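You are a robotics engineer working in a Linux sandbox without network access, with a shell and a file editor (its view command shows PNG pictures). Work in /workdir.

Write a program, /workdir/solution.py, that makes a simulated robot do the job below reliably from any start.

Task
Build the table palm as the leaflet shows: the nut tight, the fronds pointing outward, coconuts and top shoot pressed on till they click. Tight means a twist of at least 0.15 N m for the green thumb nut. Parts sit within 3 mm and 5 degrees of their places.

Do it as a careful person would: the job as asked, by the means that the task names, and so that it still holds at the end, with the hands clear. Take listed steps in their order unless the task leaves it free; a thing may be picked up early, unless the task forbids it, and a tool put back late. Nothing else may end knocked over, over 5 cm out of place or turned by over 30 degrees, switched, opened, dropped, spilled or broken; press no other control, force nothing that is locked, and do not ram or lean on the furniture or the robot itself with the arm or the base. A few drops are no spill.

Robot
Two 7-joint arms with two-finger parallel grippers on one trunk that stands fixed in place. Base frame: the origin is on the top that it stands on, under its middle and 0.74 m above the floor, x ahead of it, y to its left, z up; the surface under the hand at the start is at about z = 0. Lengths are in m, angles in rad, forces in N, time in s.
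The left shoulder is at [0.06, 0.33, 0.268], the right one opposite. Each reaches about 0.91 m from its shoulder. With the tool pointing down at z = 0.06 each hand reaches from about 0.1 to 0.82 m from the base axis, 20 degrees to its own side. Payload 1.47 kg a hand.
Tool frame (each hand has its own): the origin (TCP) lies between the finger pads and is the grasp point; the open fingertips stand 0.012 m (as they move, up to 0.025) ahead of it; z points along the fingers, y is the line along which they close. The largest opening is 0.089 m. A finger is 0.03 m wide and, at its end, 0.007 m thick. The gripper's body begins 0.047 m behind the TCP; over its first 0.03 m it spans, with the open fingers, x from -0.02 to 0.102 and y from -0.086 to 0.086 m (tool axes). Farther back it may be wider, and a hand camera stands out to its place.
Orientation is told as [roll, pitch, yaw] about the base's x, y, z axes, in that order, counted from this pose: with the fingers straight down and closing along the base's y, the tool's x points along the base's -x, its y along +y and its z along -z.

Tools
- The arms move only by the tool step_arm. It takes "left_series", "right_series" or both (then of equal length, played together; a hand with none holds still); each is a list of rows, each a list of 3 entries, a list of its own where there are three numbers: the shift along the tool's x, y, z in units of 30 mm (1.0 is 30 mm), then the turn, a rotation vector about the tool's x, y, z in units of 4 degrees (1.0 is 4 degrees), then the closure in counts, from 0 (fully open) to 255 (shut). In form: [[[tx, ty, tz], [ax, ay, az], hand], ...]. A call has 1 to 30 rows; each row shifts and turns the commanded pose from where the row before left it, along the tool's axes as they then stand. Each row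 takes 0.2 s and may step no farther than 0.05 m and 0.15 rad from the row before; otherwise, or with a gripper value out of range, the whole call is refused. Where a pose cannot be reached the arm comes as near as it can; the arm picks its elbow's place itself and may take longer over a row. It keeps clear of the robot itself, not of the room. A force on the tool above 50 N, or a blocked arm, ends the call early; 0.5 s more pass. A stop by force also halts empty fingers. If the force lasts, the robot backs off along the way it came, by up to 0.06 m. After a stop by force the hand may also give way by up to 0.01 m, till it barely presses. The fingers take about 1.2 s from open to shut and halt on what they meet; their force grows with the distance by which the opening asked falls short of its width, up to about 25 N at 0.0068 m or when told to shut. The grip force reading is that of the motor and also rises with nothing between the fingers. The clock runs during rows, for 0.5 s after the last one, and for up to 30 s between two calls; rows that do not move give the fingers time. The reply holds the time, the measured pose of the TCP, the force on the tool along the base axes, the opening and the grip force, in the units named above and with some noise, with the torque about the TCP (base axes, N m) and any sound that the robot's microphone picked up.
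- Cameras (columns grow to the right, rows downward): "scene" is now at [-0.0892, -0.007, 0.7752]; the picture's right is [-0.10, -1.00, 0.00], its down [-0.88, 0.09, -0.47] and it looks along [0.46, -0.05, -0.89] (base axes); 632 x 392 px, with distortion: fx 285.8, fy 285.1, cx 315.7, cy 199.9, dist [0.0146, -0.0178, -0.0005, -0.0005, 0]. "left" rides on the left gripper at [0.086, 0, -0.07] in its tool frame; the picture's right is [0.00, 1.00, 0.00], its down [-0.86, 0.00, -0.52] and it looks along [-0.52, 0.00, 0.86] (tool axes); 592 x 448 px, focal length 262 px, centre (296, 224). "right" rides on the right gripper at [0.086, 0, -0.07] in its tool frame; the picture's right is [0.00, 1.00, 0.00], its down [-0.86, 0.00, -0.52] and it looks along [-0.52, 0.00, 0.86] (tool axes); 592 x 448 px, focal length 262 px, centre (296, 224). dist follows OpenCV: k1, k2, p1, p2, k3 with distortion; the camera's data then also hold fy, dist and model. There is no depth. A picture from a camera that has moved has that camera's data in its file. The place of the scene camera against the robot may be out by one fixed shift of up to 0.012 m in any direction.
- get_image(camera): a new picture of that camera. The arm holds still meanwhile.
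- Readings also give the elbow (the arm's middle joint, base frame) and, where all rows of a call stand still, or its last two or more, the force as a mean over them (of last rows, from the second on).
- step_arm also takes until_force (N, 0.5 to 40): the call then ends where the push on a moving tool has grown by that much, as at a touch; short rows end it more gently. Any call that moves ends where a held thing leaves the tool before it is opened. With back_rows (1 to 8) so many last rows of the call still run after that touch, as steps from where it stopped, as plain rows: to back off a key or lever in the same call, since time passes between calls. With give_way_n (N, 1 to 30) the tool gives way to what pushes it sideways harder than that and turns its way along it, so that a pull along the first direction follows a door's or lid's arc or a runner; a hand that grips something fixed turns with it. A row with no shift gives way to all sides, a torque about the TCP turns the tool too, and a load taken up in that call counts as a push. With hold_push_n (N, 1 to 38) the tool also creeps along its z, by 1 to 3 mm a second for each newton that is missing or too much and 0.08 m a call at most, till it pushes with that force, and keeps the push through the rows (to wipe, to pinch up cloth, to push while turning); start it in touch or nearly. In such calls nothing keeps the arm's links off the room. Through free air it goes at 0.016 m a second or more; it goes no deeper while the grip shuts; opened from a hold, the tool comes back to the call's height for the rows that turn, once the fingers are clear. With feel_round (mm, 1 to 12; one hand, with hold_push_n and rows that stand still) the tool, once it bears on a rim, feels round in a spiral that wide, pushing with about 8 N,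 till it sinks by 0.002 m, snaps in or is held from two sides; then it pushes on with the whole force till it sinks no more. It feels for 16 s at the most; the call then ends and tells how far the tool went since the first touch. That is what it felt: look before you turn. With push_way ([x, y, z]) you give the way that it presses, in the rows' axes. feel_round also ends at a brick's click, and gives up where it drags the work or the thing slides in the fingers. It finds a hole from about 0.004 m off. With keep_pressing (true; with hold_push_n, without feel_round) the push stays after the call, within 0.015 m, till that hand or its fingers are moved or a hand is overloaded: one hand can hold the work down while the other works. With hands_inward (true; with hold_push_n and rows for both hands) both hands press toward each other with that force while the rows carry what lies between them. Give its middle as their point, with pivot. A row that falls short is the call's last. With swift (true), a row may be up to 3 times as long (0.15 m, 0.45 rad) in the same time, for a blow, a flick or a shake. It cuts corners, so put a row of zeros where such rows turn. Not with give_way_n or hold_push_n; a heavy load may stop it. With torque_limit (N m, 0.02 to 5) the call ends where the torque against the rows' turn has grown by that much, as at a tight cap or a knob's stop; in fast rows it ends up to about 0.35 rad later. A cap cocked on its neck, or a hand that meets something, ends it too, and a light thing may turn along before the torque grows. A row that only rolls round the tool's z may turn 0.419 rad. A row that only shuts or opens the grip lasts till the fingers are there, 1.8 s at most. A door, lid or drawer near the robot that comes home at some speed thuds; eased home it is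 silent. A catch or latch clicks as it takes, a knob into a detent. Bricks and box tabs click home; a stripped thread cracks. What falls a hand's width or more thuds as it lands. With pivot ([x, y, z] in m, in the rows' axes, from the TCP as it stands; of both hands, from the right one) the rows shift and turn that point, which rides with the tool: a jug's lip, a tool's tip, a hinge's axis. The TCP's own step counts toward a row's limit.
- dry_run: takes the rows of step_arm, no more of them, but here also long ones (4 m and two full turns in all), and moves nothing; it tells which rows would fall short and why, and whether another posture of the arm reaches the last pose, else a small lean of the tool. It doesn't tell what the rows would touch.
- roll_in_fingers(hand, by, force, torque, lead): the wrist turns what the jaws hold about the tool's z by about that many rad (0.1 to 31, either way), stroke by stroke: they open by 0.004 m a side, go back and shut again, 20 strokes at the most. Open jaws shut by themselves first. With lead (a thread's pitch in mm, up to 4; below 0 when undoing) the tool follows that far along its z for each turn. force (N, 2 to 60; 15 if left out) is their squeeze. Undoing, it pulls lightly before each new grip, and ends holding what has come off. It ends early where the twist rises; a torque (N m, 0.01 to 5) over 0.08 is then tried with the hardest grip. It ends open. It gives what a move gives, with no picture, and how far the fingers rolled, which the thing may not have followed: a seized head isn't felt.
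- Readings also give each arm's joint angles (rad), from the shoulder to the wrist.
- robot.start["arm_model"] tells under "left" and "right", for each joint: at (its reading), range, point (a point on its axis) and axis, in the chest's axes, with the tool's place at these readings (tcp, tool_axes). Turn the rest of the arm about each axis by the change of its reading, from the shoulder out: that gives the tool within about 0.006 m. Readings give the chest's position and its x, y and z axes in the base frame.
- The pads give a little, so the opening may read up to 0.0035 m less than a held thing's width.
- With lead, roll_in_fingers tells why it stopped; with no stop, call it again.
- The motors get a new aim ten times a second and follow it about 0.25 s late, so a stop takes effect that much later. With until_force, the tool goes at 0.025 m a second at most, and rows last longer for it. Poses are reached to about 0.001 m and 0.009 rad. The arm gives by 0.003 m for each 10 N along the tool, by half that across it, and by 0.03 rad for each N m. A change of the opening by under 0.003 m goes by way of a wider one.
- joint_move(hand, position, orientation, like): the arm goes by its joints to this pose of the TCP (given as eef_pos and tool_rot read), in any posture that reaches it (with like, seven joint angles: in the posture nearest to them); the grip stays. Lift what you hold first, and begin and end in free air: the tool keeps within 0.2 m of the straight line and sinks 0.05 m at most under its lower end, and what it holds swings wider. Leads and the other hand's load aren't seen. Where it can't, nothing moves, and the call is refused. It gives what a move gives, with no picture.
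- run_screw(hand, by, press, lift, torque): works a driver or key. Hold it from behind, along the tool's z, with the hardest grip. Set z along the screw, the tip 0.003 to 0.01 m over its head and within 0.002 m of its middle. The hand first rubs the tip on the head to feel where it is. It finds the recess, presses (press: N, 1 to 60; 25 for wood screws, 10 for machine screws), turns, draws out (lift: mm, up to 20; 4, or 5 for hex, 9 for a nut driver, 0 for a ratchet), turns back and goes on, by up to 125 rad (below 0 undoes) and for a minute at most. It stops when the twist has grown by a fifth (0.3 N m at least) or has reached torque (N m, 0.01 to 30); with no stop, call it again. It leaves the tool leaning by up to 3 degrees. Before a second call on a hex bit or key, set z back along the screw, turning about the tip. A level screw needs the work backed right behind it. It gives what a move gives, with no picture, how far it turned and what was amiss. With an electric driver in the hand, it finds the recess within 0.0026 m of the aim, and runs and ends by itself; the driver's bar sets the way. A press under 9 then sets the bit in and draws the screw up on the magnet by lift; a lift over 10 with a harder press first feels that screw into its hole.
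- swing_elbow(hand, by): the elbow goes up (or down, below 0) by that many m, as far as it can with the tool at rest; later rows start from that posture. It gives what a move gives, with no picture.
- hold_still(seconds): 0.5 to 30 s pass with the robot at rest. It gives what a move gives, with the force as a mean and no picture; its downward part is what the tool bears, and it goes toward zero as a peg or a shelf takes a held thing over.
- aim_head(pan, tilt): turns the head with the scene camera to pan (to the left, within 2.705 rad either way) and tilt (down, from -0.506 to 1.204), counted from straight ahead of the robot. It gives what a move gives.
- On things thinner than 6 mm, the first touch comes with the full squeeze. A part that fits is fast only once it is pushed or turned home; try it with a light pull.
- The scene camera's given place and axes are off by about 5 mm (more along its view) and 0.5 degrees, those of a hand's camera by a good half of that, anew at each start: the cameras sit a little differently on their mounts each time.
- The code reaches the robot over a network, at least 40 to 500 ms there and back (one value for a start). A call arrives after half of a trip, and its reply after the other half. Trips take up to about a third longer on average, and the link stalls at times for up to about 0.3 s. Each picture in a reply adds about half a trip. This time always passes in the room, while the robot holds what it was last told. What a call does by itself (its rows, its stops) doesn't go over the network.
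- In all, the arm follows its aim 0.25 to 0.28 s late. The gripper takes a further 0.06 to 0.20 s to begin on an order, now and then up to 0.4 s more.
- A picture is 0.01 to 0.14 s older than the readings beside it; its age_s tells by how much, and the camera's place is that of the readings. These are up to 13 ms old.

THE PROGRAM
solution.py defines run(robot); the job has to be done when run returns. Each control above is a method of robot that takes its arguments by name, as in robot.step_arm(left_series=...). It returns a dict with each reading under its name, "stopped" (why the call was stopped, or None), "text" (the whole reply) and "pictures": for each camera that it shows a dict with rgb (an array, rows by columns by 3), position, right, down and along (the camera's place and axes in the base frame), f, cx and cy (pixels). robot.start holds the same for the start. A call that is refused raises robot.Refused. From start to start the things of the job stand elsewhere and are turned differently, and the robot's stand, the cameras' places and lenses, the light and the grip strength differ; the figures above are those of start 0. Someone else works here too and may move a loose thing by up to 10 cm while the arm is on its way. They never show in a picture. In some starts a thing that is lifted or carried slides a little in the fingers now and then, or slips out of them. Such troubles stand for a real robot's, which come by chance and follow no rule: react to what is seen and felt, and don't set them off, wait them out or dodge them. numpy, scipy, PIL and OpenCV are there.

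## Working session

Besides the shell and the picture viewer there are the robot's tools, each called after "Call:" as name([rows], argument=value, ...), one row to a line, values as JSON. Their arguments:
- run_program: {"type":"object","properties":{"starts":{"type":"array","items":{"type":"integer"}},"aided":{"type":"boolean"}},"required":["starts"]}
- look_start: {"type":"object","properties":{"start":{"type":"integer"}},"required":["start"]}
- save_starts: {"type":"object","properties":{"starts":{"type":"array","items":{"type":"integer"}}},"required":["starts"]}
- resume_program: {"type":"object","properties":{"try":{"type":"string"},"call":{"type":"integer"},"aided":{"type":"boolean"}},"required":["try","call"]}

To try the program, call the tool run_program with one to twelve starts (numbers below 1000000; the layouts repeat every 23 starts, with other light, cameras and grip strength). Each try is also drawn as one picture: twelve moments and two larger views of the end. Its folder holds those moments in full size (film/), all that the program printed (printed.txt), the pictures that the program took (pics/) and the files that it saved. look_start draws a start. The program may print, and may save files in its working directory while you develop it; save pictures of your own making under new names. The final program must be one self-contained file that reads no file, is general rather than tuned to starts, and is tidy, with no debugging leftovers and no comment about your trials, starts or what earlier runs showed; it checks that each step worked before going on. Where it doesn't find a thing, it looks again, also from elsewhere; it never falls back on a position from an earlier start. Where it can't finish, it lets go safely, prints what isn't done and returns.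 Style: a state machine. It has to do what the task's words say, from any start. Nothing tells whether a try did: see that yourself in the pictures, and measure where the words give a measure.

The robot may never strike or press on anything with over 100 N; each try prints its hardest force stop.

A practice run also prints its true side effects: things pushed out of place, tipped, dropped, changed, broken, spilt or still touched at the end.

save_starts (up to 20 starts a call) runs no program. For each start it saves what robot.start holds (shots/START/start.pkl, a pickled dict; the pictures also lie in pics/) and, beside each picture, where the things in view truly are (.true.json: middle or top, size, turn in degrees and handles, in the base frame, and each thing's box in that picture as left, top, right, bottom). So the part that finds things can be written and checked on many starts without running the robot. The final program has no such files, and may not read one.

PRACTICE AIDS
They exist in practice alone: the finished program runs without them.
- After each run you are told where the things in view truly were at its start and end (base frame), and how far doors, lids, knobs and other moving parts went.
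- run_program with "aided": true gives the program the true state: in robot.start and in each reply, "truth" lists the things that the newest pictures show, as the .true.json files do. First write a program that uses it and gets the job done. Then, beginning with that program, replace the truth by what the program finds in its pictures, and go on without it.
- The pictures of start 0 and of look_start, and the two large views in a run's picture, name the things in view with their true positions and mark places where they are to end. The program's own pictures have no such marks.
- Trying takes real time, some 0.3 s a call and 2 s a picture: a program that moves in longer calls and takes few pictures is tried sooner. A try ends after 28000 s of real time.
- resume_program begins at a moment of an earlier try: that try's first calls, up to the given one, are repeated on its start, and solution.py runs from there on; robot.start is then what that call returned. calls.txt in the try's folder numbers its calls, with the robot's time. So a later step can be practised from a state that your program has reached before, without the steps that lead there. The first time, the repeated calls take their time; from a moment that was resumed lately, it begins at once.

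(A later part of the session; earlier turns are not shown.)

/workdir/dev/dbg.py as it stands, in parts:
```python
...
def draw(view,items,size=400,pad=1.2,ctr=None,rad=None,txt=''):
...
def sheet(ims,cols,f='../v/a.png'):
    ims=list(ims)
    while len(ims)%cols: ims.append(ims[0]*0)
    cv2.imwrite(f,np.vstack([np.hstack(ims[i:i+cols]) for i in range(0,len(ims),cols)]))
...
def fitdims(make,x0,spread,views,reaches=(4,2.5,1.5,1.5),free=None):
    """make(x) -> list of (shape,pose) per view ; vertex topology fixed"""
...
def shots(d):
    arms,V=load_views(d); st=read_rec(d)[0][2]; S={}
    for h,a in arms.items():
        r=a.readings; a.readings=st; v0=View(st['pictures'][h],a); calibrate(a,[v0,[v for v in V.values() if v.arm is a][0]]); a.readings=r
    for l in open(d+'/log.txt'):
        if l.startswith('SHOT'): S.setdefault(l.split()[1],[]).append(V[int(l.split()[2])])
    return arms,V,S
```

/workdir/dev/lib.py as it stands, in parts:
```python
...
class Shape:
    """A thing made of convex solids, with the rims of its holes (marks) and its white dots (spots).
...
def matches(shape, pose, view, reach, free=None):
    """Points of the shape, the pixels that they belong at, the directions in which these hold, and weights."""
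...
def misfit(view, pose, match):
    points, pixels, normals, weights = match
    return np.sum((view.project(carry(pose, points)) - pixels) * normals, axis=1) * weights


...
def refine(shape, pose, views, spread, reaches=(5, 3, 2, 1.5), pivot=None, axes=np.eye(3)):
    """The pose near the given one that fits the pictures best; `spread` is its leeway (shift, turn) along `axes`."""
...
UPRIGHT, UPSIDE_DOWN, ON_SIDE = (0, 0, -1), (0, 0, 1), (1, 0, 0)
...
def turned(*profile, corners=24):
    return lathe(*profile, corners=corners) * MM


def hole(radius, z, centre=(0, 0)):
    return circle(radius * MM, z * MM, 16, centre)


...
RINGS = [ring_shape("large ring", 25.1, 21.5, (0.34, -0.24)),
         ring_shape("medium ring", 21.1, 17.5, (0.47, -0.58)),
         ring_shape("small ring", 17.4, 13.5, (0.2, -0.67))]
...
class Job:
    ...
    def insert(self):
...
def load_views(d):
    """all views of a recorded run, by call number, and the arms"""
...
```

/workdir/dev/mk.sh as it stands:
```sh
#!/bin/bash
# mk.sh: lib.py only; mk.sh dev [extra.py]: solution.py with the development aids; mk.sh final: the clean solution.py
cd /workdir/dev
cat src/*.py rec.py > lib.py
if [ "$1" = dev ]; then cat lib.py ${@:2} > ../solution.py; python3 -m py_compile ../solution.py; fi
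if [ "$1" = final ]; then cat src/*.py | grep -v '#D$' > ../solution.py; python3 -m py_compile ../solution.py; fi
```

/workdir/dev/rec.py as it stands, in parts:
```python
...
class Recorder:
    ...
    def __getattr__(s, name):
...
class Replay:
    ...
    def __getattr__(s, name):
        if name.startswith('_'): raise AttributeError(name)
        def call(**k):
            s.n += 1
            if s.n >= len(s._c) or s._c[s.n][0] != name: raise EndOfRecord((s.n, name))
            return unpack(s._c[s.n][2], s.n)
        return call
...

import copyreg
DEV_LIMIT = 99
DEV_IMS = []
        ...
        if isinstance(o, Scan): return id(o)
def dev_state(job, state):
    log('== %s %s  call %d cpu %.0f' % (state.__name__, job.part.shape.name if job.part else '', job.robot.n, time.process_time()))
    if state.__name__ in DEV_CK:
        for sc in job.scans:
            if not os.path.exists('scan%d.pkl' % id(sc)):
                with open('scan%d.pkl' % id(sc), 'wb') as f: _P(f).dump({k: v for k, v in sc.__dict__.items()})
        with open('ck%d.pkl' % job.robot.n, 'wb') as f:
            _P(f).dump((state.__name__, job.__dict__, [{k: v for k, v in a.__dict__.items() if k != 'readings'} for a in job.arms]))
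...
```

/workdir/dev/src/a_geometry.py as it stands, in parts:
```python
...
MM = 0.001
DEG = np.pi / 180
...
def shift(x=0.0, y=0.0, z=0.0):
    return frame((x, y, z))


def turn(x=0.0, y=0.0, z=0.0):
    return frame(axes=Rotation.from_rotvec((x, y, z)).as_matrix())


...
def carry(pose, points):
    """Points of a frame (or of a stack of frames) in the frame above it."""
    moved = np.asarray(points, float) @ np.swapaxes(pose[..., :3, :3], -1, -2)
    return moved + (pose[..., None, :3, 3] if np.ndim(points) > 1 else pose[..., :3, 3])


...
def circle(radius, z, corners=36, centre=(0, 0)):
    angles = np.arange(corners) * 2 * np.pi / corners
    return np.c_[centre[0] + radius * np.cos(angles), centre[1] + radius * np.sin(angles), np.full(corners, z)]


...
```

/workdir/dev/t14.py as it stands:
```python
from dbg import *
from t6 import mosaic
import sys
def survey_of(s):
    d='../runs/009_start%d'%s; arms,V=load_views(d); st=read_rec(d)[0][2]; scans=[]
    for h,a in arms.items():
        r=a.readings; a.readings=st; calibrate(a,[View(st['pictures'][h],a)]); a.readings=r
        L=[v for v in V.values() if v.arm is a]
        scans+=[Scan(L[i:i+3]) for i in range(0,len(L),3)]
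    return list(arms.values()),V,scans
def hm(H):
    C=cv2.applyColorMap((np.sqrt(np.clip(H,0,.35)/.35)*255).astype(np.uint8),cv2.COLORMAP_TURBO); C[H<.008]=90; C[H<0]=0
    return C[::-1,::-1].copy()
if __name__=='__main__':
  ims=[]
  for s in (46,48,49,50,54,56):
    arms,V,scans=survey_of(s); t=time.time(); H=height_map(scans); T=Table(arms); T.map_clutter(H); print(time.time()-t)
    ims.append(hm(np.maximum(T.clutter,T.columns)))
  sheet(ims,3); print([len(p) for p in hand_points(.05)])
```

```bash
cd /workdir/dev && cat src/i_find.py src/j_plan.py; cat show.py; cat t26.py; cat t25.py
```

```text
# ---------------------------------------------------------------- finding the parts

LIKELY, SURE = 0.25, 0.58
LYING = np.array([0.004, 0.004, 0.0012, 0.012, 0.012, 0.15])
ON_TABLE = np.array([0.003, 0.003, 1e-6, 1e-6, 1e-6, 0.1])
PROPPED = np.array([0.005, 0.005, 0.004, 0.2, 0.2, 0.15])


def leeway(shape):
    return PROPPED if shape is FROND else LYING


def merit(shape, pose, views):
    """How well the better of these pictures bear a pose out; the others may have something in the way."""
    maps = [evidence(shape, pose, view.coarse(pose[:3, 3]), 4) for view in views]
    scores = sorted((scores[3:6, 3:6].max() - 0.7 * np.quantile(scores, 0.3) for scores in maps), reverse=True)
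    return float(np.mean(scores[:max(2, (2 * len(scores) + 2) // 3)]))


def best_shift(shape, pose, view, radius):
    """The pose shifted level, by up to about `radius`, to where a picture bears it out best; and how well."""
    middle = carry(pose, shape.middle)
    view = view.coarse(middle)
    reach = int(np.clip(radius * view.focal / norm(view.eye - middle), 3, 40))
    scores = evidence(shape, pose, view, reach, 60)
    offset = np.array(np.unravel_index(scores.argmax(), scores.shape)[::-1]) - reach
    return scores.max(), shift(*view.on_level(view.project(middle) + offset, middle[2]) - middle) @ pose


def search(shape, place, views, radius, rests=slice(None)):
    """The best pose within `radius` of a place on the table, and its merit. The first picture guides the search."""
    guesses = []
    for lies in shape.lies[rests]:
        guesses += sorted((best_shift(shape, shift(*place[:2]) @ lie, views[0], radius) for lie in lies), key=first)[-2:]
    least = max(0.28, 0.8 * max(map(first, guesses), default=0))
    coarse = [view.coarse((*place[:2], 0)) for view in views]
    poses = [refine(shape, pose, coarse, leeway(shape), (3, 2, 1.5))
             for score, pose in sorted(guesses, key=first)[-5:] if score > least]
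    return max([(merit(shape, pose, views), pose) for pose in poses], key=first, default=(0.0, None))


def likely_places(shape, scans):
    """Places where the scans saw something low of the shape's colour, the clearest first."""
    seen = np.zeros(MAP_CELLS, np.float32)
    for scan in scans:
        low = (scan.points[:, 2] > scan.level + 0.007) & (scan.points[:, 2] < 0.06)
        own = np.zeros(MAP_CELLS, np.float32)
        np.maximum.at(own, cells(scan.points[low]), shape.likeness(hue(scan.colours[low])))
        seen += own
    width = 0.009 if shape in (FROND, BASE) else max(0.4 * shape.radius, 0.006)
    seen = np.sqrt(seen)
    if shape is BASE:
        distance = np.hypot(*np.mgrid[-18:19, -18:19]) * CELL
        rim, inside = np.abs(distance - 0.062) < 0.006, distance < 0.046
        seen = cv2.filter2D(seen, -1, rim / rim.sum() - inside / inside.sum())
    seen = cv2.GaussianBlur(seen, (0, 0), 1 if shape is BASE else width / CELL)
    peaks = np.argwhere((seen == widened(seen, 2 * width)) & (seen > 0.16))
    return [MAP_CORNER + (peak + 0.5) * CELL for peak in sorted(peaks, key=lambda peak: -seen[tuple(peak)])]


def clearest_views(views, place, radius, relief, count=5):
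    """The pictures that show all of a place, near and with nothing in the way."""
    target = np.r_[place[:2], 0.015]
    views = [view for view in views if view.local(target)[2] > 0.05
             and view.shows(view.project(circle(radius, 0.015, 8, place))).all()]
    if not views:
        return []
    eyes = np.array([view.eye for view in views])
    costs = norm(eyes - target) + 0.1 * angle_between(eyes - target, (0, 0, 1))
    costs += 1.0 * ~relief.open_sight(eyes, target + (0, 0, 0.02), radius)
    chosen = []
    while len(chosen) < count and costs.min() < 1.0:
        best = costs.argmin()
        chosen.append(views[best])
        costs += 0.1 * (norm(eyes - eyes[best]) < 0.1)
        costs[best] = np.inf
    return chosen


def overlap(one, other):
    """Whether two parts would take up the same room."""
    if norm(one.middle[:2] - other.middle[:2]) > one.shape.radius + other.shape.radius:
        return False
    masks = one.footprint, other.footprint
    return (masks[0] & masks[1]).sum() > 0.4 * min(mask.sum() for mask in masks)


def find_parts(scans, wanted, known, relief):
    """Parts in these scans that are not among the known ones; `wanted` tells how many of each shape."""
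    views, fits, found = [view for scan in scans for view in scan.views], [], []
    for rests in (slice(1), slice(1, None)):
        for shape in wanted:
            for place in likely_places(shape, scans)[:12 if shape is BASE else 200]:
                sure = [part for part in found if part.score > SURE]
                if sum(part.shape is shape for part in sure) == wanted[shape] and rests.start:
                    break
                if any(norm(part.middle[:2] - place) < part.shape.radius and part.footprint[cells(place)]
                       for part in known + sure):
                    continue
                clearest = clearest_views(views, place, min(shape.radius, 0.065), relief)
                radius = {BASE: 0.012, FROND: 0.026}.get(shape, 0.01 + 0.55 * shape.radius)
                score, pose = search(shape, place, clearest, radius, rests) if clearest else (0, None)
                if score > LIKELY:
                    fits.append(Part(shape, pose, score=score))
                    found = best_of(fits, wanted, known)
    find_parts.fits = [(p.score, p) for p in fits]
    return found


def best_of(fits, wanted, known):
    """The best fits that leave each other room, no more of a shape than wanted."""
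    chosen = []
    for part in sorted(fits, key=lambda fit: -fit.score):
        lacking = wanted[part.shape] - sum(other.shape is part.shape for other in chosen)
        if lacking > 0 and not any(overlap(part, other) for other in known + chosen):
            chosen.append(part)
    return chosen


def settled(shape, pose, views):
    """The pose as the full pictures give it. A part that lies as it would on the bare table is laid exactly so."""
    pose = refine(shape, pose, views, np.maximum(leeway(shape), [0, 0, 0.003, 0.05, 0.05, 0]), (3, 2, 1.5))
    if (shape is not FROND and abs(pose[2, 2]) > np.cos(6 * DEG)
            and abs(carry(pose, shape.corners)[:, 2].min()) < 3.5 * MM):
        lie = shape.resting(UPRIGHT if pose[2, 2] > 0 else UPSIDE_DOWN)
        pose = shift(*carry(pose, shape.middle)[:2]) @ turn(z=heading(pose[:, 0]) - heading(lie[:, 0])) @ lie
        pose = refine(shape, pose, views, ON_TABLE, (2, 1.5))
    return pose

# ---------------------------------------------------------------- choosing how to take and mount a part

@dataclass(frozen=True)
class Grip:
    """Where the fingers close on a shape (mm, degrees): about `centre`, along the y axis as turned by `axes`.

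    `floor` is the height in the shape's frame that they stay above; `slides` move them along the tool's x."""
    centre: tuple
    width: float
    floor: float
    tilts: tuple
    slides: tuple = (0,)
    spin_step: float = 15
    depth: float = 6
    axes: tuple = (0, 0, 0)


ANY_TILT = tuple(range(-180, 180, 10))
MOUNTING = {
    **{ring: Grip((0, 0, 8), width, 1.8, (-25, -28, -31), (4, 7), 30) for ring, width in zip(RINGS, (50.2, 42.2, 34.8))},
    COLLAR: Grip((0, 0, 20), 21.6, 11, (0, -12, 12, 24), depth=8),
    CROWN: Grip((0, 0, 21), 28, 15.8, (0, -10, 10), (-4, 0, 4)),
    NUT: Grip((0, 0, 13), 25.2, 3, (0,), depth=8),
    COCONUT: Grip((0, 0, 16), 20.4, 8.8, tuple(range(-30, 61, 10)), (-7, 0, 7)),
    SHOOT: Grip((0, 0, 14), 13.6, 8.5, tuple(range(-30, 61, 10)), (-7, 0, 7)),
    FROND: Grip((2, 0, 23), 5.6, 14.5, tuple(range(-15, 16, 5)), (-2.5, 0, 2.5), 180, 7)}


@dataclass(eq=False)
class Hold:
    """A pose of the tool in a part's frame, with the opening it closes to and the one it comes with."""
    pose: np.ndarray
    width: float
    cost: float
    family: tuple
    opening: float = 0.0


def holds(part, grip):
    """The ways to apply a grip to a part as it lies, the fingertips as deep as the table and the part allow."""
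    found, width = [], grip.width * MM
    tip = fingertip(width)
    corners = grid((-0.0155, 0.0155), (-width / 2 - 0.007, width / 2 + 0.007), (0,))
    origin = shift(*np.multiply(grip.centre, MM)) @ turn(*np.multiply(grip.axes, DEG))
    for spun, tilt in itertools.product(np.arange(0, 360, grip.spin_step), grip.tilts):
        centred = origin @ tool_pose((0, 0, 0), spun * DEG, tilt * DEG)
        world = part.pose @ centred
        if part.state == "loose" and (world[2, 2] > -0.4 or abs(world[2, 1]) > 0.45):
            continue
        for slide in grip.slides:
            ends = corners - (slide * MM, 0, 0)
            depth = min(grip.depth * MM, (carry(world, ends)[:, 2].min() - 1.8 * MM) / max(-world[2, 2], 1e-3))
            if centred[2, 2] < 0:
                depth = min(depth, (carry(centred, ends)[:, 2].min() - grip.floor * MM) / -centred[2, 2])
            if depth > 1.4 * MM:
                cost = 0.25 * (grip.depth - depth / MM) + 0.03 * abs(slide) + 1.2 * (1 + world[2, 2]) + 3 * abs(world[2, 1])
                family = (tilt, slide, spun if grip.spin_step == 180 else 0)
                found.append(Hold(centred @ shift(-slide * MM, 0, depth - tip), width, cost, family))
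    return found


@lru_cache(maxsize=None)
def shape_points(shape):
    return skin(shape.solids, 2.5 * MM)


def hand_distance(tool, gap, points, rise=0.0, enough=5 * MM):
    """About how near the hand comes to these points, at this pose and while it rises straight from it."""
    local = np.float32(tool[:3, :3].T) @ np.float32(points - tool[:3, 3]).T
    nearest = enough
    for solid in hand_solids(round(gap, 4)):
        swept = np.vstack([solid, solid + rise * tool[2, :3]])
        near = local
        for axis, low, high in zip(range(3), swept.min(0) - enough, swept.max(0) + enough):
            near = near[:, (near[axis] > low) & (near[axis] < high)]
        if near.size:
            faces = ConvexHull(swept).equations
            nearest = min(nearest, (faces[:, :3] @ near + faces[:, 3:]).max(0).min())
        if nearest < 0:
            break
    return nearest


def points_of(parts):
    return np.vstack([np.zeros((0, 3))] + [carry(part.pose, shape_points(part.shape)) for part in parts])


@dataclass(eq=False)
class Plan:
    cost: float
    part: Part
    arm: Arm
    hold: Hold
    seat: np.ndarray


class Planner:
    """Finds an arm, a hold and a place that go together for one part."""

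    def __init__(self, table, part):
        self.table, self.part = table, part
        self.others = [other for other in table.parts if other is not part]
        self.ground = Relief(table.clutter, table.columns)
        self.loose = table.relief(part, *(other for other in self.others if other.state == "built"))

    def points_near(self, pose):
        return points_of(other for other in self.others if norm(other.middle[:2] - pose[:2, 3]) < 0.25)

    def opening(self, arm, pose, hold, widest=14 * MM):
        """The widest opening with which the hand can come down on the part at `pose`, or 0."""
        tool, own = pose @ hold.pose, carry(pose, shape_points(self.part.shape))
        if hand_distance(tool, hold.width + (7 if self.part.shape is SHOOT else 1.2) * MM, own) > 0:
            for play in (widest, 7 * MM):
                gap = min(hold.width + play, OPEN)
                if (self.ground.hand_clearance(tool[None], gap)[0] > 0 and hand_distance(tool, gap, own, 0.05) > 1 * MM
                        and hand_distance(tool, gap, self.points_near(pose), 0.06) > 1.2 * MM):
                    return gap
        return 0.0

    def takes(self, arm, grip, part):
        """Yields the holds by which an arm can take the part, with their costs: the best of each family, best first."""
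        options = holds(part, grip)
        if not options:
            return
        tools = part.pose @ np.array([hold.pose for hold in options])
        costs = self.table.judge(arm, tools, options[0].width + 7 * MM, self.ground) + [hold.cost for hold in options]
        served = set()
        for index in np.argsort(costs)[:np.isfinite(costs).sum()]:
            hold = options[index]
            if hold.family not in served:
                hold.opening = self.opening(arm, part.pose, hold)
                if hold.opening:
                    served.add(hold.family)
                    yield costs[index] + 0.8 * (hold.opening < hold.width + 10 * MM), hold

    def seat_for(self, arm, hold, seats):
        """The seat at which an arm best mounts a part that it holds so, and the cost."""
        tools = seats @ hold.pose
        costs = self.table.judge(arm, tools, hold.width + 7 * MM, self.loose)
        costs += self.table.judge(arm, shift(z=ROD_TOP + 0.02 - seats[0][2, 3]) @ tools, hold.width, self.loose)
        costs = costs / 2 + 1.5 * (1 + tools[:, 2, 2])
        points = points_of(other for other in self.others if other.state == "built")
        for index in np.argsort(costs)[:np.isfinite(costs).sum()]:
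            room = hand_distance(tools[index], hold.width, points, 0.03)
            if room > 1.5 * MM:
                room = min(room, hand_distance(tools[index], hold.width + 7 * MM, points, 0.03))
            if room > 1.5 * MM:
                return costs[index] + 0.4 * max(4 - room / MM, 0), seats[index]
        return np.inf, None

    def direct(self, seats, part=None):
        """Plans for taking the part and mounting it with the same hold, best first."""
        part, plans = part or self.part, []
        for arm in self.table.arms:
            for cost, hold in self.takes(arm, MOUNTING[part.shape], part):
                if plans and cost > min(plan.cost for plan in plans):
                    break
                more, seat = self.seat_for(arm, hold, seats)
                if seat is not None:
                    plans.append(Plan(cost + more, part, arm, hold, seat))
        return sorted(plans, key=lambda plan: plan.cost)
import sys,glob,cv2,numpy as np
d=glob.glob('/workdir/runs/%s*'%sys.argv[1])[0]; a,b=(int(x) for x in sys.argv[2:4]); cols=int(sys.argv[4]) if len(sys.argv)>4 else 8
ims=[cv2.imread(f) for f in sorted(glob.glob(d+'/show/*.png')) if a<=int(f.split('/')[-1][:4])<=b]; print(len(ims)); ims=ims[:cols*6]
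while len(ims)%cols: ims.append(ims[0]*0)
cv2.imwrite('/workdir/v/a.png',np.vstack([np.hstack(ims[i:i+cols]) for i in range(0,len(ims),cols)]))
from t14 import *
SH={k.name:k for k in KIT}
def load(s):
    rb=Replay('../runs/009_start%d'%s); T=Table([Arm(rb,h) for h in ('left','right')])
    P,T.clutter=pickle.load(open('/tmp/lay%d.pkl'%s,'rb')); T.parts=[Part(SH[n],p) for n,p in P]; return T
if __name__=='__main__':
  for s in map(int,sys.argv[1:]):
    T=load(s); base=[p for p in T.parts if p.shape is BASE][0]; base.state='built'; B=shift(*base.pose[:2,3]); out=[]; t=time.time()
    yaws=np.array([turn(z=a*DEG) for a in range(0,360,15)]); z=.023; used=[]
    for shape in [RINGS[0]]*2+[RINGS[1]]*2+[RINGS[2]]*2+[COLLAR]+[COCONUT]*3+[CROWN,NUT]+[FROND]*6+[SHOOT]:
        if shape is COCONUT: seats=[collar@shift(*k)@shift(z=-.0065)@y for k in SOCKETS for y in yaws]
        elif shape is FROND: seats=[crown@turn(z=heading(k))@shift(.0308,0,.014-.0122) for k in SLOTS]
        else: seats=B@shift(z=z-.0065*(shape is SHOOT))@yaws
        seats=np.array([q for q in seats if all(norm(q[:3,3]-u)>.005 for u in used)])
        loose=[p for p in T.parts if p.shape is shape and p.state=='loose']
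        if not loose: continue
        plans=sorted([q for p in loose for q in Planner(T,p).direct(seats)],key=lambda q:q.cost)
        if plans: q=plans[0]; p=q.part; seat=q.seat; out.append('%s %s%.1f %s'%(shape.name[:2],q.arm.side[0],q.cost,'%d/%d'%q.hold.family[:2]+'n'*int(q.hold.opening<q.hold.width+.01)))
        else: p=loose[0]; seat=seats[0]; out.append('%s NONE %s t%d'%(shape.name.upper(),(p.middle[:2]*1000).round(),angle_between(p.pose[:3,2],(0,0,1))/DEG))
        p.pose=seat; p.state='built'; used.append(seat[:3,3])
        if shape is COLLAR: collar=seat
        if shape is CROWN: crown=seat
        z+={COLLAR:.03,CROWN:.026,NUT:.02,COCONUT:0,FROND:0}.get(shape,.016)
    print(s,'%.0fs'%(time.time()-t),B[:2,3],' | '.join(out))
from t14 import *
import pickle
for s in map(int,sys.argv[1:]):
    arms,V,scans=survey_of(s); T=Table(arms); T.map_clutter(scans)
    T.parts=find_parts(scans,KIT,[],T.relief())
    for p in T.parts: p.pose[2,3]-=carry(p.pose,p.shape.corners)[:,2].min()*(p.shape is not FROND or p.pose[2,2]<.99)
    T.map_clutter(scans)
    pickle.dump(([(p.shape.name,p.pose) for p in T.parts],T.clutter),open('/tmp/lay%d.pkl'%s,'wb'))
```

```bash
cd /workdir/dev && python3 - <<'E'
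s=open('rec.py').read()
s=s.replace("import copyreg\n","import copyreg, sys, types\nif __name__ not in sys.modules or sys.modules[__name__].__dict__ is not globals():\n    class _M(types.ModuleType):\n        def __getattr__(s, n):\n            if n in _G: return _G[n]\n            raise AttributeError(n)\n    _G = globals(); _MOD = _M(__name__)\nelse: _MOD = sys.modules[__name__]\n")
s=s.replace("def dev_state(job, state):\n","def dev_state(job, state):\n    sys.modules[__name__] = _MOD\n")
open('rec.py','w').write(s)
E
./mk.sh dev; ls ../runs ../v | head -60; ls ../runs/012_start50
```

```text
../runs:
002_start1
004_start0
005_start0
006_start0
007_start0
008_start23
008_start25
008_start26
008_start31
009_start46
009_start48
009_start49
009_start50
009_start54
009_start56
009_start60
009_start68
010_start0
011_start0
012_start50

../v:
a.png
b.png
m0.png
m1.png
m2.png
calls.txt
film
film.png
log.txt
pics
printed.txt
rec.pkl
scan139960627063040.pkl
show
solution.py
```

View /workdir/start0/pics/000_scene.png

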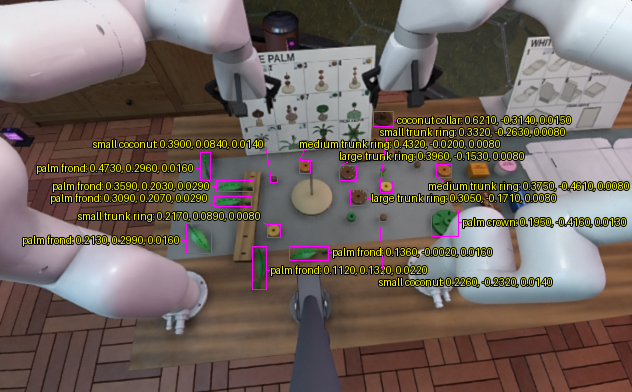

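Call:
run_program(starts=[50])

```text
start 50: the program ran to its end; ended at 186 s after 105 calls; force stops 0; side effects: none; picture: runs/013_start50/film.png
truly, at the start (base frame, m): large trunk ring middle [0.365, 0.214, 0.008], turned -48.0 degrees; large trunk ring middle [0.33, 0.098, 0.008], turned -134.0 degrees; medium trunk ring middle [0.201, 0.296, 0.008], turned 54.0 degrees; medium trunk ring middle [0.192, 0.211, 0.008], turned -46.0 degrees; small trunk ring middle [0.307, 0.319, 0.008], turned 37.0 degrees; small trunk ring middle [0.407, 0.136, 0.008], turned 40.0 degrees; coconut collar middle [0.239, 0.049, 0.015], turned 137.0 degrees; palm crown middle [0.066, 0.107, 0.013], turned -45.0 degrees; palm frond middle [0.416, 0.388, 0.016], turned 93.0 degrees; palm frond middle [0.411, 0.572, 0.016], turned 71.0 degrees; palm frond middle [0.641, 0.458, 0.024], turned -157.0 degrees; palm frond middle [0.676, 0.585, 0.016], turned -72.0 degrees; palm frond middle [0.746, 0.379, 0.029], turned 46.0 degrees; palm frond middle [0.799, 0.461, 0.016], turned 142.0 degrees; small coconut middle [0.466, -0.114, 0.014], turned -7.0 degrees; small coconut middle [0.551, 0.171, 0.014], turned -159.0 degrees
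truly, at the end (base frame, m): large trunk ring middle [0.365, 0.214, 0.008], turned -48.0 degrees; large trunk ring middle [0.275, 0.16, 0.008], turned -129.0 degrees; medium trunk ring middle [0.201, 0.296, 0.008], turned 54.0 degrees; medium trunk ring middle [0.192, 0.211, 0.008], turned -46.0 degrees; small trunk ring middle [0.307, 0.319, 0.008], turned 37.0 degrees; small trunk ring middle [0.407, 0.136, 0.008], turned 40.0 degrees; coconut collar middle [0.239, 0.049, 0.015], turned 137.0 degrees; palm crown middle [0.066, 0.107, 0.013], turned -45.0 degrees; palm frond middle [0.416, 0.388, 0.016], turned 93.0 degrees; palm frond middle [0.411, 0.572, 0.016], turned 71.0 degrees; palm frond middle [0.641, 0.458, 0.024], turned -157.0 degrees; palm frond middle [0.676, 0.585, 0.016], turned -72.0 degrees; palm frond middle [0.746, 0.379, 0.029], turned 46.0 degrees; palm frond middle [0.799, 0.461, 0.016], turned 142.0 degrees; small coconut middle [0.466, -0.114, 0.014], turned -7.0 degrees; small coconut middle [0.551, 0.171, 0.014], turned -159.0 degrees
Traceback (most recent call last):
  File "solution.py", line 1616, in run
    Job(robot).run()  #D
    ~~~~~~~~~~~~~~^^
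  File "solution.py", line 1429, in run
    state = state()
  File "solution.py", line 1503, in choose
    self.plan = min(plans, key=lambda plan: plan.cost)
                ~~~^^^^^^^^^^^^^^^^^^^^^^^^^^^^^^^^^^^
ValueError: min() iterable argument is empty
```

```bash
cd /workdir && tail -n 60 runs/013_start50/log.txt | cut -c1-260
```

```text
  #56 62.2 step_arm  l n5 [0.5322, -0.0394, 0.3796] F[0.1, 0.3, 0.9] M[-0.03, 0.0, 0.0] g0.0001/13 r n5 [0.4842, -0.7534, 0.3789] F[-0.3, -0.5, 0.4] M[0.0, -0.02, -0.02] g0.0001/15  
  #59 70.1 step_arm  l n30 [0.2888, 0.6885, 0.3993] F[0.2, 0.4, 0.4] M[-0.01, -0.03, 0.01] g0.0001/13 r n30 [0.1941, -0.7058, 0.4009] F[0.2, 0.3, -0.3] M[-0.01, 0.01, -0.02] g0.0001/16  
  #60 71.8 step_arm  l n5 [0.1961, 0.7042, 0.4007] F[0.3, 0.4, 0.8] M[0.01, -0.02, 0.04] g0.0001/13 r n5 [0.1941, -0.7058, 0.4009] F[0.3, -0.3, -0.6] M[0.0, -0.01, 0.01] g0.0001/16  
found [('small ring', 1.12, array([410., 135.,   8.])), ('small ring', 0.99, array([309., 320.,   7.])), ('large ring', 0.99, array([330.,  99.,   7.])), ('large ring', 0.92, array([367., 214.,   7.])), ('medium ring', 0.89, array([194., 211.,   8.])), ('mediu
== locate_base   call 60 cpu 37
  #62 106.2 step_arm  l n22 [0.5095, 0.2463, 0.2514] F[-0.8, 0.4, -0.4] M[0.01, 0.01, 0.0] g0.0001/13  
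  #65 112.1 step_arm  l n24 [0.4684, 0.2429, 0.2513] F[-0.1, -0.3, -0.9] M[-0.02, 0.01, -0.01] g0.0001/12  
  #68 115.7 step_arm  l n12 [0.49, 0.2265, 0.2523] F[0.2, 1.1, 0.6] M[0.03, -0.02, 0.01] g0.0001/13  
  #71 121.7 step_arm  l n24 [0.4955, 0.2664, 0.2518] F[-0.3, 0.6, 0.6] M[-0.02, -0.04, 0.0] g0.0001/13  
== choose   call 72 cpu 37
== locate large ring  call 72 cpu 38
  #74 126.7 step_arm  l n14 [0.3211, 0.0941, 0.0785] F[0.5, 0.8, -0.3] M[-0.02, 0.0, -0.01] g0.0001/13  
  #77 130.8 step_arm  l n15 [0.3251, 0.1116, 0.0757] F[0.7, -0.3, -0.3] M[0.0, -0.01, -0.02] g0.0001/13  
== take large ring  call 78 cpu 39
take left (-28, 7, 0) 0.06420000000000001 [-29.0486 -28.       0.    ]
  #79 133.1 step_arm  l n1 [0.3251, 0.1116, 0.0757] F[-0.2, 0.5, -0.8] M[0.0, -0.03, -0.01] g0.0637/0  
  #81 135.8 step_arm  l n9 [0.332, 0.098, 0.0632] F[0.1, -0.4, 0.6] M[0.06, 0.0, -0.01] g0.0637/0  
hover 0.0 [-0.0028  0.0005  0.      0.     -0.      0.0372]
  #83 137.2 step_arm  l n1 [0.3323, 0.0974, 0.0521] F[0.8, 0.1, 0.2] M[-0.01, -0.03, 0.0] g0.0637/0  
  #84 139.3 step_arm {'until_force': 5} l n7 [0.3311, 0.0975, 0.0273] F[0.7, -0.4, -0.8] M[0.0, 0.01, 0.0] g0.0637/0  
at grasp [-1.0805  0.4049 -0.7455  2.8444 -5.8019 -2.4436]
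  #85 141.2 step_arm  l n1 [0.3321, 0.0973, 0.0286] F[1.3, -0.2, 3.5] M[0.02, -0.05, 0.01] g0.0000/16  
  #86 142.3 step_arm  l n2 [0.3321, 0.0973, 0.0286] F[0.2, -0.3, 4.0] M[-0.02, -0.03, -0.03] g0.0000/17  
gap 0.0 0.0502 [ 0.364   0.139   0.4288  0.1703 -1.6922  0.321 ]
  #87 144.2 step_arm  l n6 [0.3317, 0.0974, 0.0669] F[0.5, 0.7, -1.0] M[0.01, 0.03, 0.0] g0.0000/16  
in hand 0.08244044312124098 [-0.139   0.0006  0.3127 -1.1539 14.0585  0.9332]
== carry large ring  call 88 cpu 39
  #90 148.7 step_arm  l n16 [0.494, 0.2472, 0.2228] F[-0.1, 0.5, -0.2] M[0.01, 0.0, 0.01] g0.0000/16  
in hand 0.07159848532426367 [ 0.4062  0.0078 -0.2204  6.8003 -0.1817 -2.8734]
target seen [  0.8718  -0.0438   0.       0.      -0.     -12.4914]
  #92 150.3 step_arm  l n3 [0.493, 0.2468, 0.2199] F[-1.0, -0.3, 0.3] M[-0.02, 0.01, -0.02] g0.0000/16  
== insert large ring  call 92 cpu 39
over seat [  2.0579  -0.3032 167.591   -4.3523   1.6423  -2.0422]
  #93 152.1 step_arm {'until_force': 4} l n12 [0.4919, 0.2469, 0.2147] F[-0.4, 0.0, 0.5] M[-0.02, -0.01, -0.01] g0.0000/14 stopped in row 5 (left hand): the force on the tool changed by as much as was asked; the commanded pose now lies on the row's line, as fa
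entered [  0.901   -0.1876 162.3973  -3.8235   3.5712  -2.0376]
  #94 169.4 step_arm {'hold_push_n': 10, 'feel_round': 4, 'push_way': [0.4816713860867268, -0.005884523960352162, 0.8763321563214777]} l n3 [0.4933, 0.2491, 0.214] F[2.9, -2.2, 8.6] M[-0.06, -0.08, 0.03] g0.0000/17  ['the left tool went since the first touch: 
felt [  2.6854   1.9634 161.6579  -5.5647  -9.4288  -3.0217]
  #95 170.6 step_arm {'until_force': 12} l n30 [0.4944, 0.2486, 0.2135] F[0.3, -0.3, 0.2] M[-0.05, 0.0, 0.03] g0.0000/16 stopped in row 3 (left hand): the force on the tool changed by as much as was asked; the commanded pose now lies on the row's line, as far 
  #96 172.0 step_arm {'until_force': 4} l n30 [0.4943, 0.2487, 0.2136] F[0.7, 0.2, 0.7] M[0.01, 0.02, 0.03] g0.0000/16 stopped in row 3 (left hand): the force on the tool changed by as much as was asked; the commanded pose now lies on the row's line, as far al
seated [  3.7776   1.5636 161.2494  -5.5016 -12.5567  -2.5018]
== release large ring  call 96 cpu 39
  #97 173.7 step_arm  l n1 [0.4932, 0.2491, 0.2138] F[-0.4, 0.4, -0.3] M[0.04, 0.01, 0.01] g0.0555/0  
  #98 175.0 step_arm  l n3 [0.4943, 0.2487, 0.2245] F[-0.2, 0.2, 0.1] M[-0.03, 0.0, 0.0] g0.0555/0  
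  #99 176.3 step_arm  l n3 [0.494, 0.2496, 0.2498] F[0.1, -0.1, -0.1] M[0.01, -0.02, 0.0] g0.0555/0  
== check large ring  call 99 cpu 39
  #101 181.4 step_arm  l n21 [0.4636, 0.327, 0.0748] F[0.7, -0.4, -0.5] M[-0.01, 0.02, -0.01] g0.0555/0  
  #104 185.6 step_arm  l n15 [0.4845, 0.2085, 0.1549] F[-0.8, -0.3, -0.4] M[-0.01, -0.02, 0.01] g0.0555/0  
check 0.051998669499502576 [-0.3976  1.6032  1.9753  5.6235  1.5421 -4.0109]
== choose large ring  call 105 cpu 39
Traceback (most recent call last):
  File "solution.py", line 1616, in run
    Job(robot).run()  #D
    ~~~~~~~~~~~~~~^^
  File "solution.py", line 1429, in run
    state = state()
  File "solution.py", line 1503, in choose
    self.plan = min(plans, key=lambda plan: plan.cost)
                ~~~^^^^^^^^^^^^^^^^^^^^^^^^^^^^^^^^^^^
ValueError: min() iterable argument is empty
```

```bash
cd /workdir/dev && python3 show.py 013 0 200 6; sed -n '/== locate large/,/#86/p' ../runs/013_start50/log.txt | cut -c1-400 | head -5; grep -n "#93\|#94" ../runs/013_start50/log.txt | cut -c150-900; ls ../runs/013_start50/pics | tail -12
```

```text
12
== locate large ring  call 72 cpu 38
  #74 126.7 step_arm  l n14 [0.3211, 0.0941, 0.0785] F[0.5, 0.8, -0.3] M[-0.02, 0.0, -0.01] g0.0001/13  
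  #77 130.8 step_arm  l n15 [0.3251, 0.1116, 0.0757] F[0.7, -0.3, -0.3] M[0.0, -0.01, -0.02] g0.0001/13  
== take large ring  call 78 cpu 39
take left (-28, 7, 0) 0.06420000000000001 [-29.0486 -28.       0.    ]
hand): the force on the tool changed by as much as was asked; the commanded pose now lies on the row's line, as far along as the tool got ["stopped in row 5 (left hand): the force on the tool changed by as much as was asked; the commanded pose now lies on the row's line, as far along as the tool got"]
3, 0.2491, 0.214] F[2.9, -2.2, 8.6] M[-0.06, -0.08, 0.03] g0.0000/17  ['the left tool went since the first touch: [0.001, 0.0026, -0.0004]']
091_left.json
091_left.png
095_left.json
095_left.png
102_left.json
102_left.png
106_left.json
106_left.png
119_left.json
119_left.png
122_left.json
122_left.png
```

View /workdir/v/a.png

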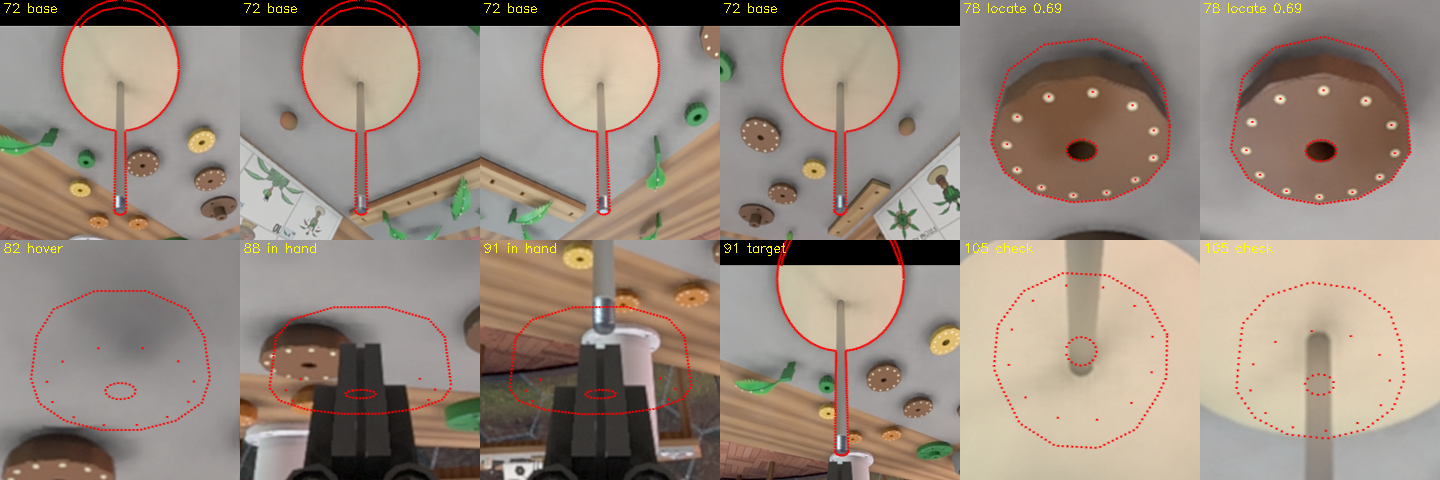

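```bash
cd /workdir/dev && export OMP_NUM_THREADS=1 OPENBLAS_NUM_THREADS=1 && cat > /tmp/z.py <<'E'
import sys; sys.path.insert(0,'/workdir/dev')
from lib import *
arms,V=load_views('/workdir/runs/013_start50')
print(sorted(V)[-12:])
a=(255*(V[75].rgb[...,::-1]/255.)**.6).astype(np.uint8); b=(255*(V[88].rgb[...,::-1]/255.)**.6).astype(np.uint8); c=(255*(V[82].rgb[...,::-1]/255.)**.6).astype(np.uint8)
cv2.imwrite('/workdir/v/a.png',np.hstack([cv2.resize(a[60:284,184:408],(448,448),interpolation=cv2.INTER_CUBIC),c[:,70:520],b[:,70:520]]))
E
python3 /tmp/z.py
```

```text
[58, 63, 66, 69, 72, 75, 78, 82, 88, 91, 102, 105]
```

View /workdir/v/a.png

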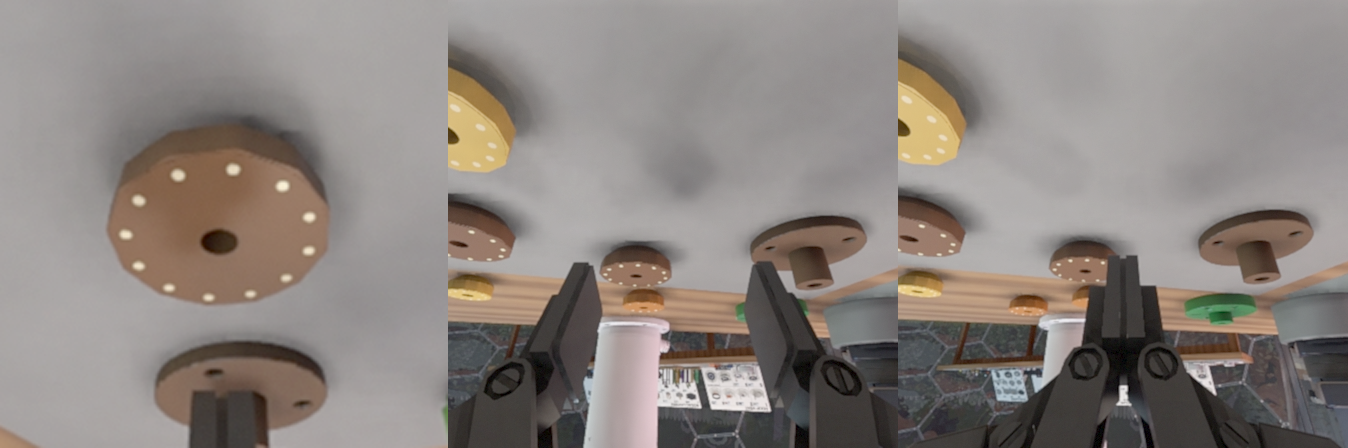

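```bash
cd /workdir/dev && export OMP_NUM_THREADS=1 OPENBLAS_NUM_THREADS=1 && cat > /tmp/z.py <<'E'
import sys; sys.path.insert(0,'/workdir/dev')
from lib import *
arms,V=load_views('/workdir/runs/013_start50')
g=lambda n:(255*(V[n].rgb[...,::-1]/255.)**.6).astype(np.uint8)
z=lambda im,x,y,r:cv2.resize(im[y-r:y+r,x-r:x+r],(400,400),interpolation=cv2.INTER_CUBIC)
cv2.imwrite('/workdir/v/a.png',np.hstack([z(g(82),258,266,45),z(g(82),90,228,55),z(g(82),90,105,70)]))
E
python3 /tmp/z.py
```

```text
(no output)
```

View /workdir/v/a.png

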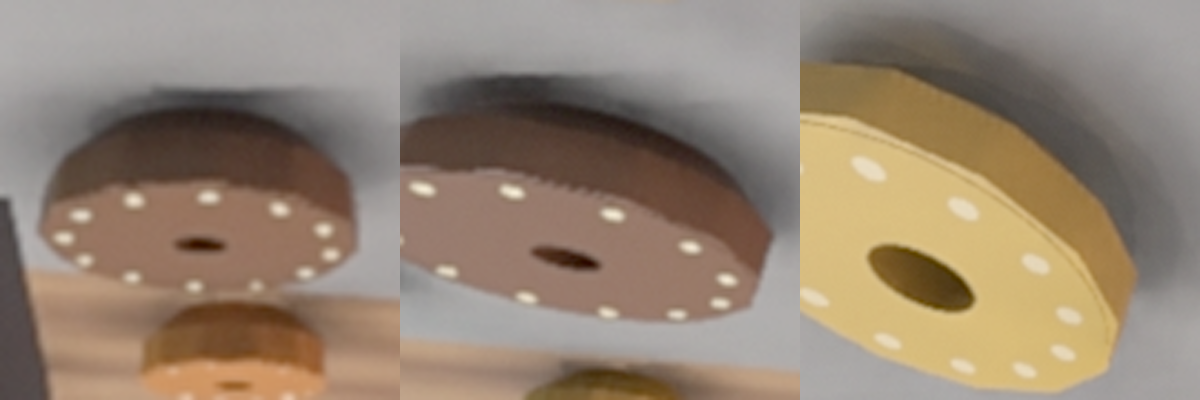

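```bash
cd /workdir/dev && cat dbg.py && cat t19.py | head -30
```

```text
from lib import *
def gain(im,g=.7): return (255*(im/255.)**g).astype(np.uint8)
def draw(view,items,size=400,pad=1.2,ctr=None,rad=None,txt=''):
    U=[]
    for shape,pose in items:
        p,n,o=shape.outline(view,pose,2.0); U.append(view.project(carry(pose,np.vstack([p,shape.seen_spots(view,pose)]))))
    u=np.vstack(U) if U else np.zeros((0,2))
    if ctr is None: ctr=(u.min(0)+u.max(0))/2
    r=rad or np.ptp(u,axis=0).max()/2*pad+3; k=size/2/r
    M=np.array([[k,0,size/2-k*ctr[0]],[0,k,size/2-k*ctr[1]]]); im=cv2.warpAffine(gain(view.rgb)[...,::-1].copy(),M,(size,size),flags=cv2.INTER_CUBIC)
    for p in np.clip(u@M[:,:2].T+M[:,2],-1e4,1e4): cv2.circle(im,(int(p[0]*16),int(p[1]*16)),12,(0,0,255),-1,cv2.LINE_AA,4)
    cv2.putText(im,txt,(3,13),0,.45,(0,255,255),1)
    return im
def sheet(ims,cols,f='../v/a.png'):
    ims=list(ims)
    while len(ims)%cols: ims.append(ims[0]*0)
    cv2.imwrite(f,np.vstack([np.hstack(ims[i:i+cols]) for i in range(0,len(ims),cols)]))
class OldArm:
    def __init__(s,mount): s.mount=mount; s.lens=None; s.side='right'
def oldview(f,arm):
    p=pickle.load(open(f,'rb')); r=p['read']; arm.gap=r['right_finger_gap']
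    T=frame(r['right_eef_pos'],Rotation.from_euler('xyz',r['right_tool_rot']).as_matrix()@DOWNWARD)
    L=inverse(T)@camera_frame(p)
    if arm.lens is None: arm.lens=L
    v=View(p,arm); v.L=L; return v
def fitdims(make,x0,spread,views,reaches=(4,2.5,1.5,1.5),free=None):
    """make(x) -> list of (shape,pose) per view ; vertex topology fixed"""
    from scipy.optimize import least_squares
    x=np.array(x0,float); spread=np.array(spread,float)
    def verts(sh): return np.vstack(sh.solids+sh.marks+[sh.spots])
    for reach in reaches:
        S=[]
        for v,(sh,po) in zip(views,make(x)):
            m=matches(sh,po,v,reach,None if free is None else free(v)); Vx=verts(sh); pts=m[0]
            # express each point by the two corners of its edge
            idx=np.zeros((len(pts),2),int); t=np.zeros(len(pts)); best=np.full(len(pts),9.); k=0
            loops=[]
            for so in sh.solids:
                loops.append(k+cv2.convexHull(v.project(carry(po,so)).astype(np.float32),returnPoints=False)[:,0]); k+=len(so)
            for so in sh.marks: loops.append(k+np.arange(len(so))); k+=len(so)
            I=np.concatenate(loops+[k+np.arange(len(sh.spots))]); J=np.concatenate([np.roll(l,-1) for l in loops]+[k+np.arange(len(sh.spots))])
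            A=Vx[I];Dd=Vx[J]-A; tt=np.clip(((pts[:,None]-A)*Dd).sum(2)/((Dd**2).sum(1)+1e-18),0,1); d=norm(A+tt[...,None]*Dd-pts[:,None]); e=d.argmin(1)
            S.append((I[e],J[e],tt[np.arange(len(e)),e][:,None],m))
        def res(y):
            out=[]
            for v,(sh,po),(I,J,t,m) in zip(views,make(y),S):
                Vx=verts(sh); out.append(misfit(v,po,(Vx[I]*(1-t)+Vx[J]*t,*m[1:])))
            return np.concatenate(out+[(y-x0)/spread*.3])
        r=least_squares(res,x,x_scale=spread,loss='cauchy',f_scale=reach/5,max_nfev=10); x=r.x
    f=r.fun[r.fun!=0]; return x,np.median(abs(f)),r
def shots(d):
    arms,V=load_views(d); st=read_rec(d)[0][2]; S={}
    for h,a in arms.items():
        r=a.readings; a.readings=st; v0=View(st['pictures'][h],a); calibrate(a,[v0,[v for v in V.values() if v.arm is a][0]]); a.readings=r
    for l in open(d+'/log.txt'):
        if l.startswith('SHOT'): S.setdefault(l.split()[1],[]).append(V[int(l.split()[2])])
    return arms,V,S
from dbg import *
arms,V,S=shots('../runs/011_start0'); ims=[]
def go(name,mk,d0,p,yaws=(0,),sp=1.):
    vs=S[name]; best=None
    for yaw in yaws:
        P0=shift(*p,0)@turn(z=yaw*DEG)
        po=refine(mk(np.array(d0,float)),P0,vs,[.003,.003,.001,1e-4,1e-4,.1])
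        sc=sum(((abs(misfit(v,po,m))<1)*m[3]).sum() for v in vs for m in [matches(mk(np.array(d0,float)),po,v,1.5)])
        if best is None or sc>best[0]: best=sc,po
    P0=best[1]
    def make(x): sh=mk(x[4:]); return [(sh,P0@shift(*x[:3])@turn(z=x[3]))]*len(vs)
    x,m,r=fitdims(make,np.r_[np.zeros(4),d0],[.002,.002,.001,.05]+list(np.broadcast_to(sp,len(d0))),vs)
    sh,po=make(x)[0]; print(name,po[:3,3]*1000,heading(po[:3,0])/DEG,x[4:].round(1),round(m,2))
    ims.extend(draw(v,[(sh,po)],380,1.1) for v in vs[:4])
    for v in vs: print('   col',hue(np.median(sample(v.colour,v.project(carry(po,skin(sh.solids,.002)))),0)),end='')
    print()
def shoot(d):
    leaf=np.array([(d[3],0,d[2]-1),(d[4]-1.5,0,d[5]),(d[4]+1.5,0,d[5]),(d[4],d[6],d[5]),(d[4],-d[6],d[5]),(d[7],0,d[8])])*MM
    return Shape('s',[turned((3.5,0),(3.5,7),corners=12),turned((d[0],d[1]),(d[0],d[2]))]+[carry(turn(z=k*60*DEG),leaf) for k in range(6)])
go('shoot',shoot,[6.8,7,23,2.5,5,30,2,10,45],(.3798,-.2599),range(0,60,10))
go('coco',lambda d:Shape('c',[turned((d[0],0),(d[0],d[1]),corners=12),turned((d[2],d[1]),(d[3],d[4]),(d[5],d[6]),(d[7],d[8]),(d[9],d[10]),(1,28))]),[2.8,6,4,8,9,10,12,10.2,21,6.5,25.5],(.226,-.232))
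go('nut',lambda d:Shape('n',[turned((d[0],0),(d[0],d[1])),turned((d[2],d[1]),(d[2],19),(d[2]-1,20))],marks=[hole(d[3],20)]),[9,6,12.5,4.3],(.2378,-.1395))
go('collar',lambda d:Shape('n',[turned((d[0],0),(d[0],d[1]),corners=36),turned((d[2],d[1]),(d[2],30))],marks=[hole(d[3],30)]+[hole(d[4],d[1],c[:2]) for c in circle(d[5],0,3)]),[35,7,11,4.5,3.85,26.6],(.621,-.314),range(0,120,10))
sheet(ims,4)
```

```bash
cd /workdir/dev && export OMP_NUM_THREADS=1 OPENBLAS_NUM_THREADS=1 && cat > t29.py <<'E'
from dbg import *
arms,V,S=shots('../runs/013_start50'); ims=[]
def mk(d):
    c=d[0]/np.cos(15*DEG)
    return Shape('r',[carry(turn(z=15*DEG),turned((c,d[1]),(c,15.6),corners=12)),turned((d[2],0),(d[2],d[1]))],RINGS[0].hue,[hole(d[4],15.7)],carry(turn(z=15*DEG),circle(d[3],15.9,12)*MM),30*DEG,[UPRIGHT])
def go(d0,p,yaw,ns):
    vs=[V[n] for n in ns]; best=None
    for yaw in range(0,30,5):
        po=refine(mk(np.array(d0,float)),shift(*p,0)@turn(z=yaw*DEG),vs,[.003,.003,.0005,1e-4,1e-4,.1])
        sc=sum(((abs(misfit(v,po,m))<1)*m[3]).sum() for v in vs for m in [matches(mk(np.array(d0,float)),po,v,1.5)])
        if best is None or sc>best[0]: best=sc,po
    P0=best[1]
    def make(x): sh=mk(x[4:]); return [(sh,P0@shift(*x[:3])@turn(z=x[3]))]*len(vs)
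    x,m,r=fitdims(make,np.r_[np.zeros(4),d0],[.002,.002,.001,.05,1,2,2,.5,.5],vs); sh,po=make(x)[0]; print(po[:3,3]*1000,x[4:].round(1),m)
    ims.extend(draw(v,[(sh,po)],300,1.1) for v in vs)
go([25.1,5,21,21.5,4.5],(.33,.099),0,[75,78]); go([25.1,5,21,21.5,4.5],(.276,.16),0,[82,88]); go([25.1,5,21,21.5,4.5],(.366,.214),0,[82,88]); go([17.4,5,14,13.5,4.5],(.408,.136),0,[82,88])
sheet(ims,4)
E
python3 t29.py
```

```text
[329.433   98.6619  -0.303 ] [25.1  7.4 20.7 21.5  4.3] 0.19077989443656077
[272.9835 162.189   -1.4179] [25.1  6.4 19.6 21.8  3.9] 0.24383186916661015
[363.7612 217.7491  -1.4337] [25.5  7.  19.9 21.9  4.2] 0.20776447437318096
[406.9764 138.6724  -1.6487] [17.7  6.8 14.5 13.6  4.6] 0.20893337953201668
```

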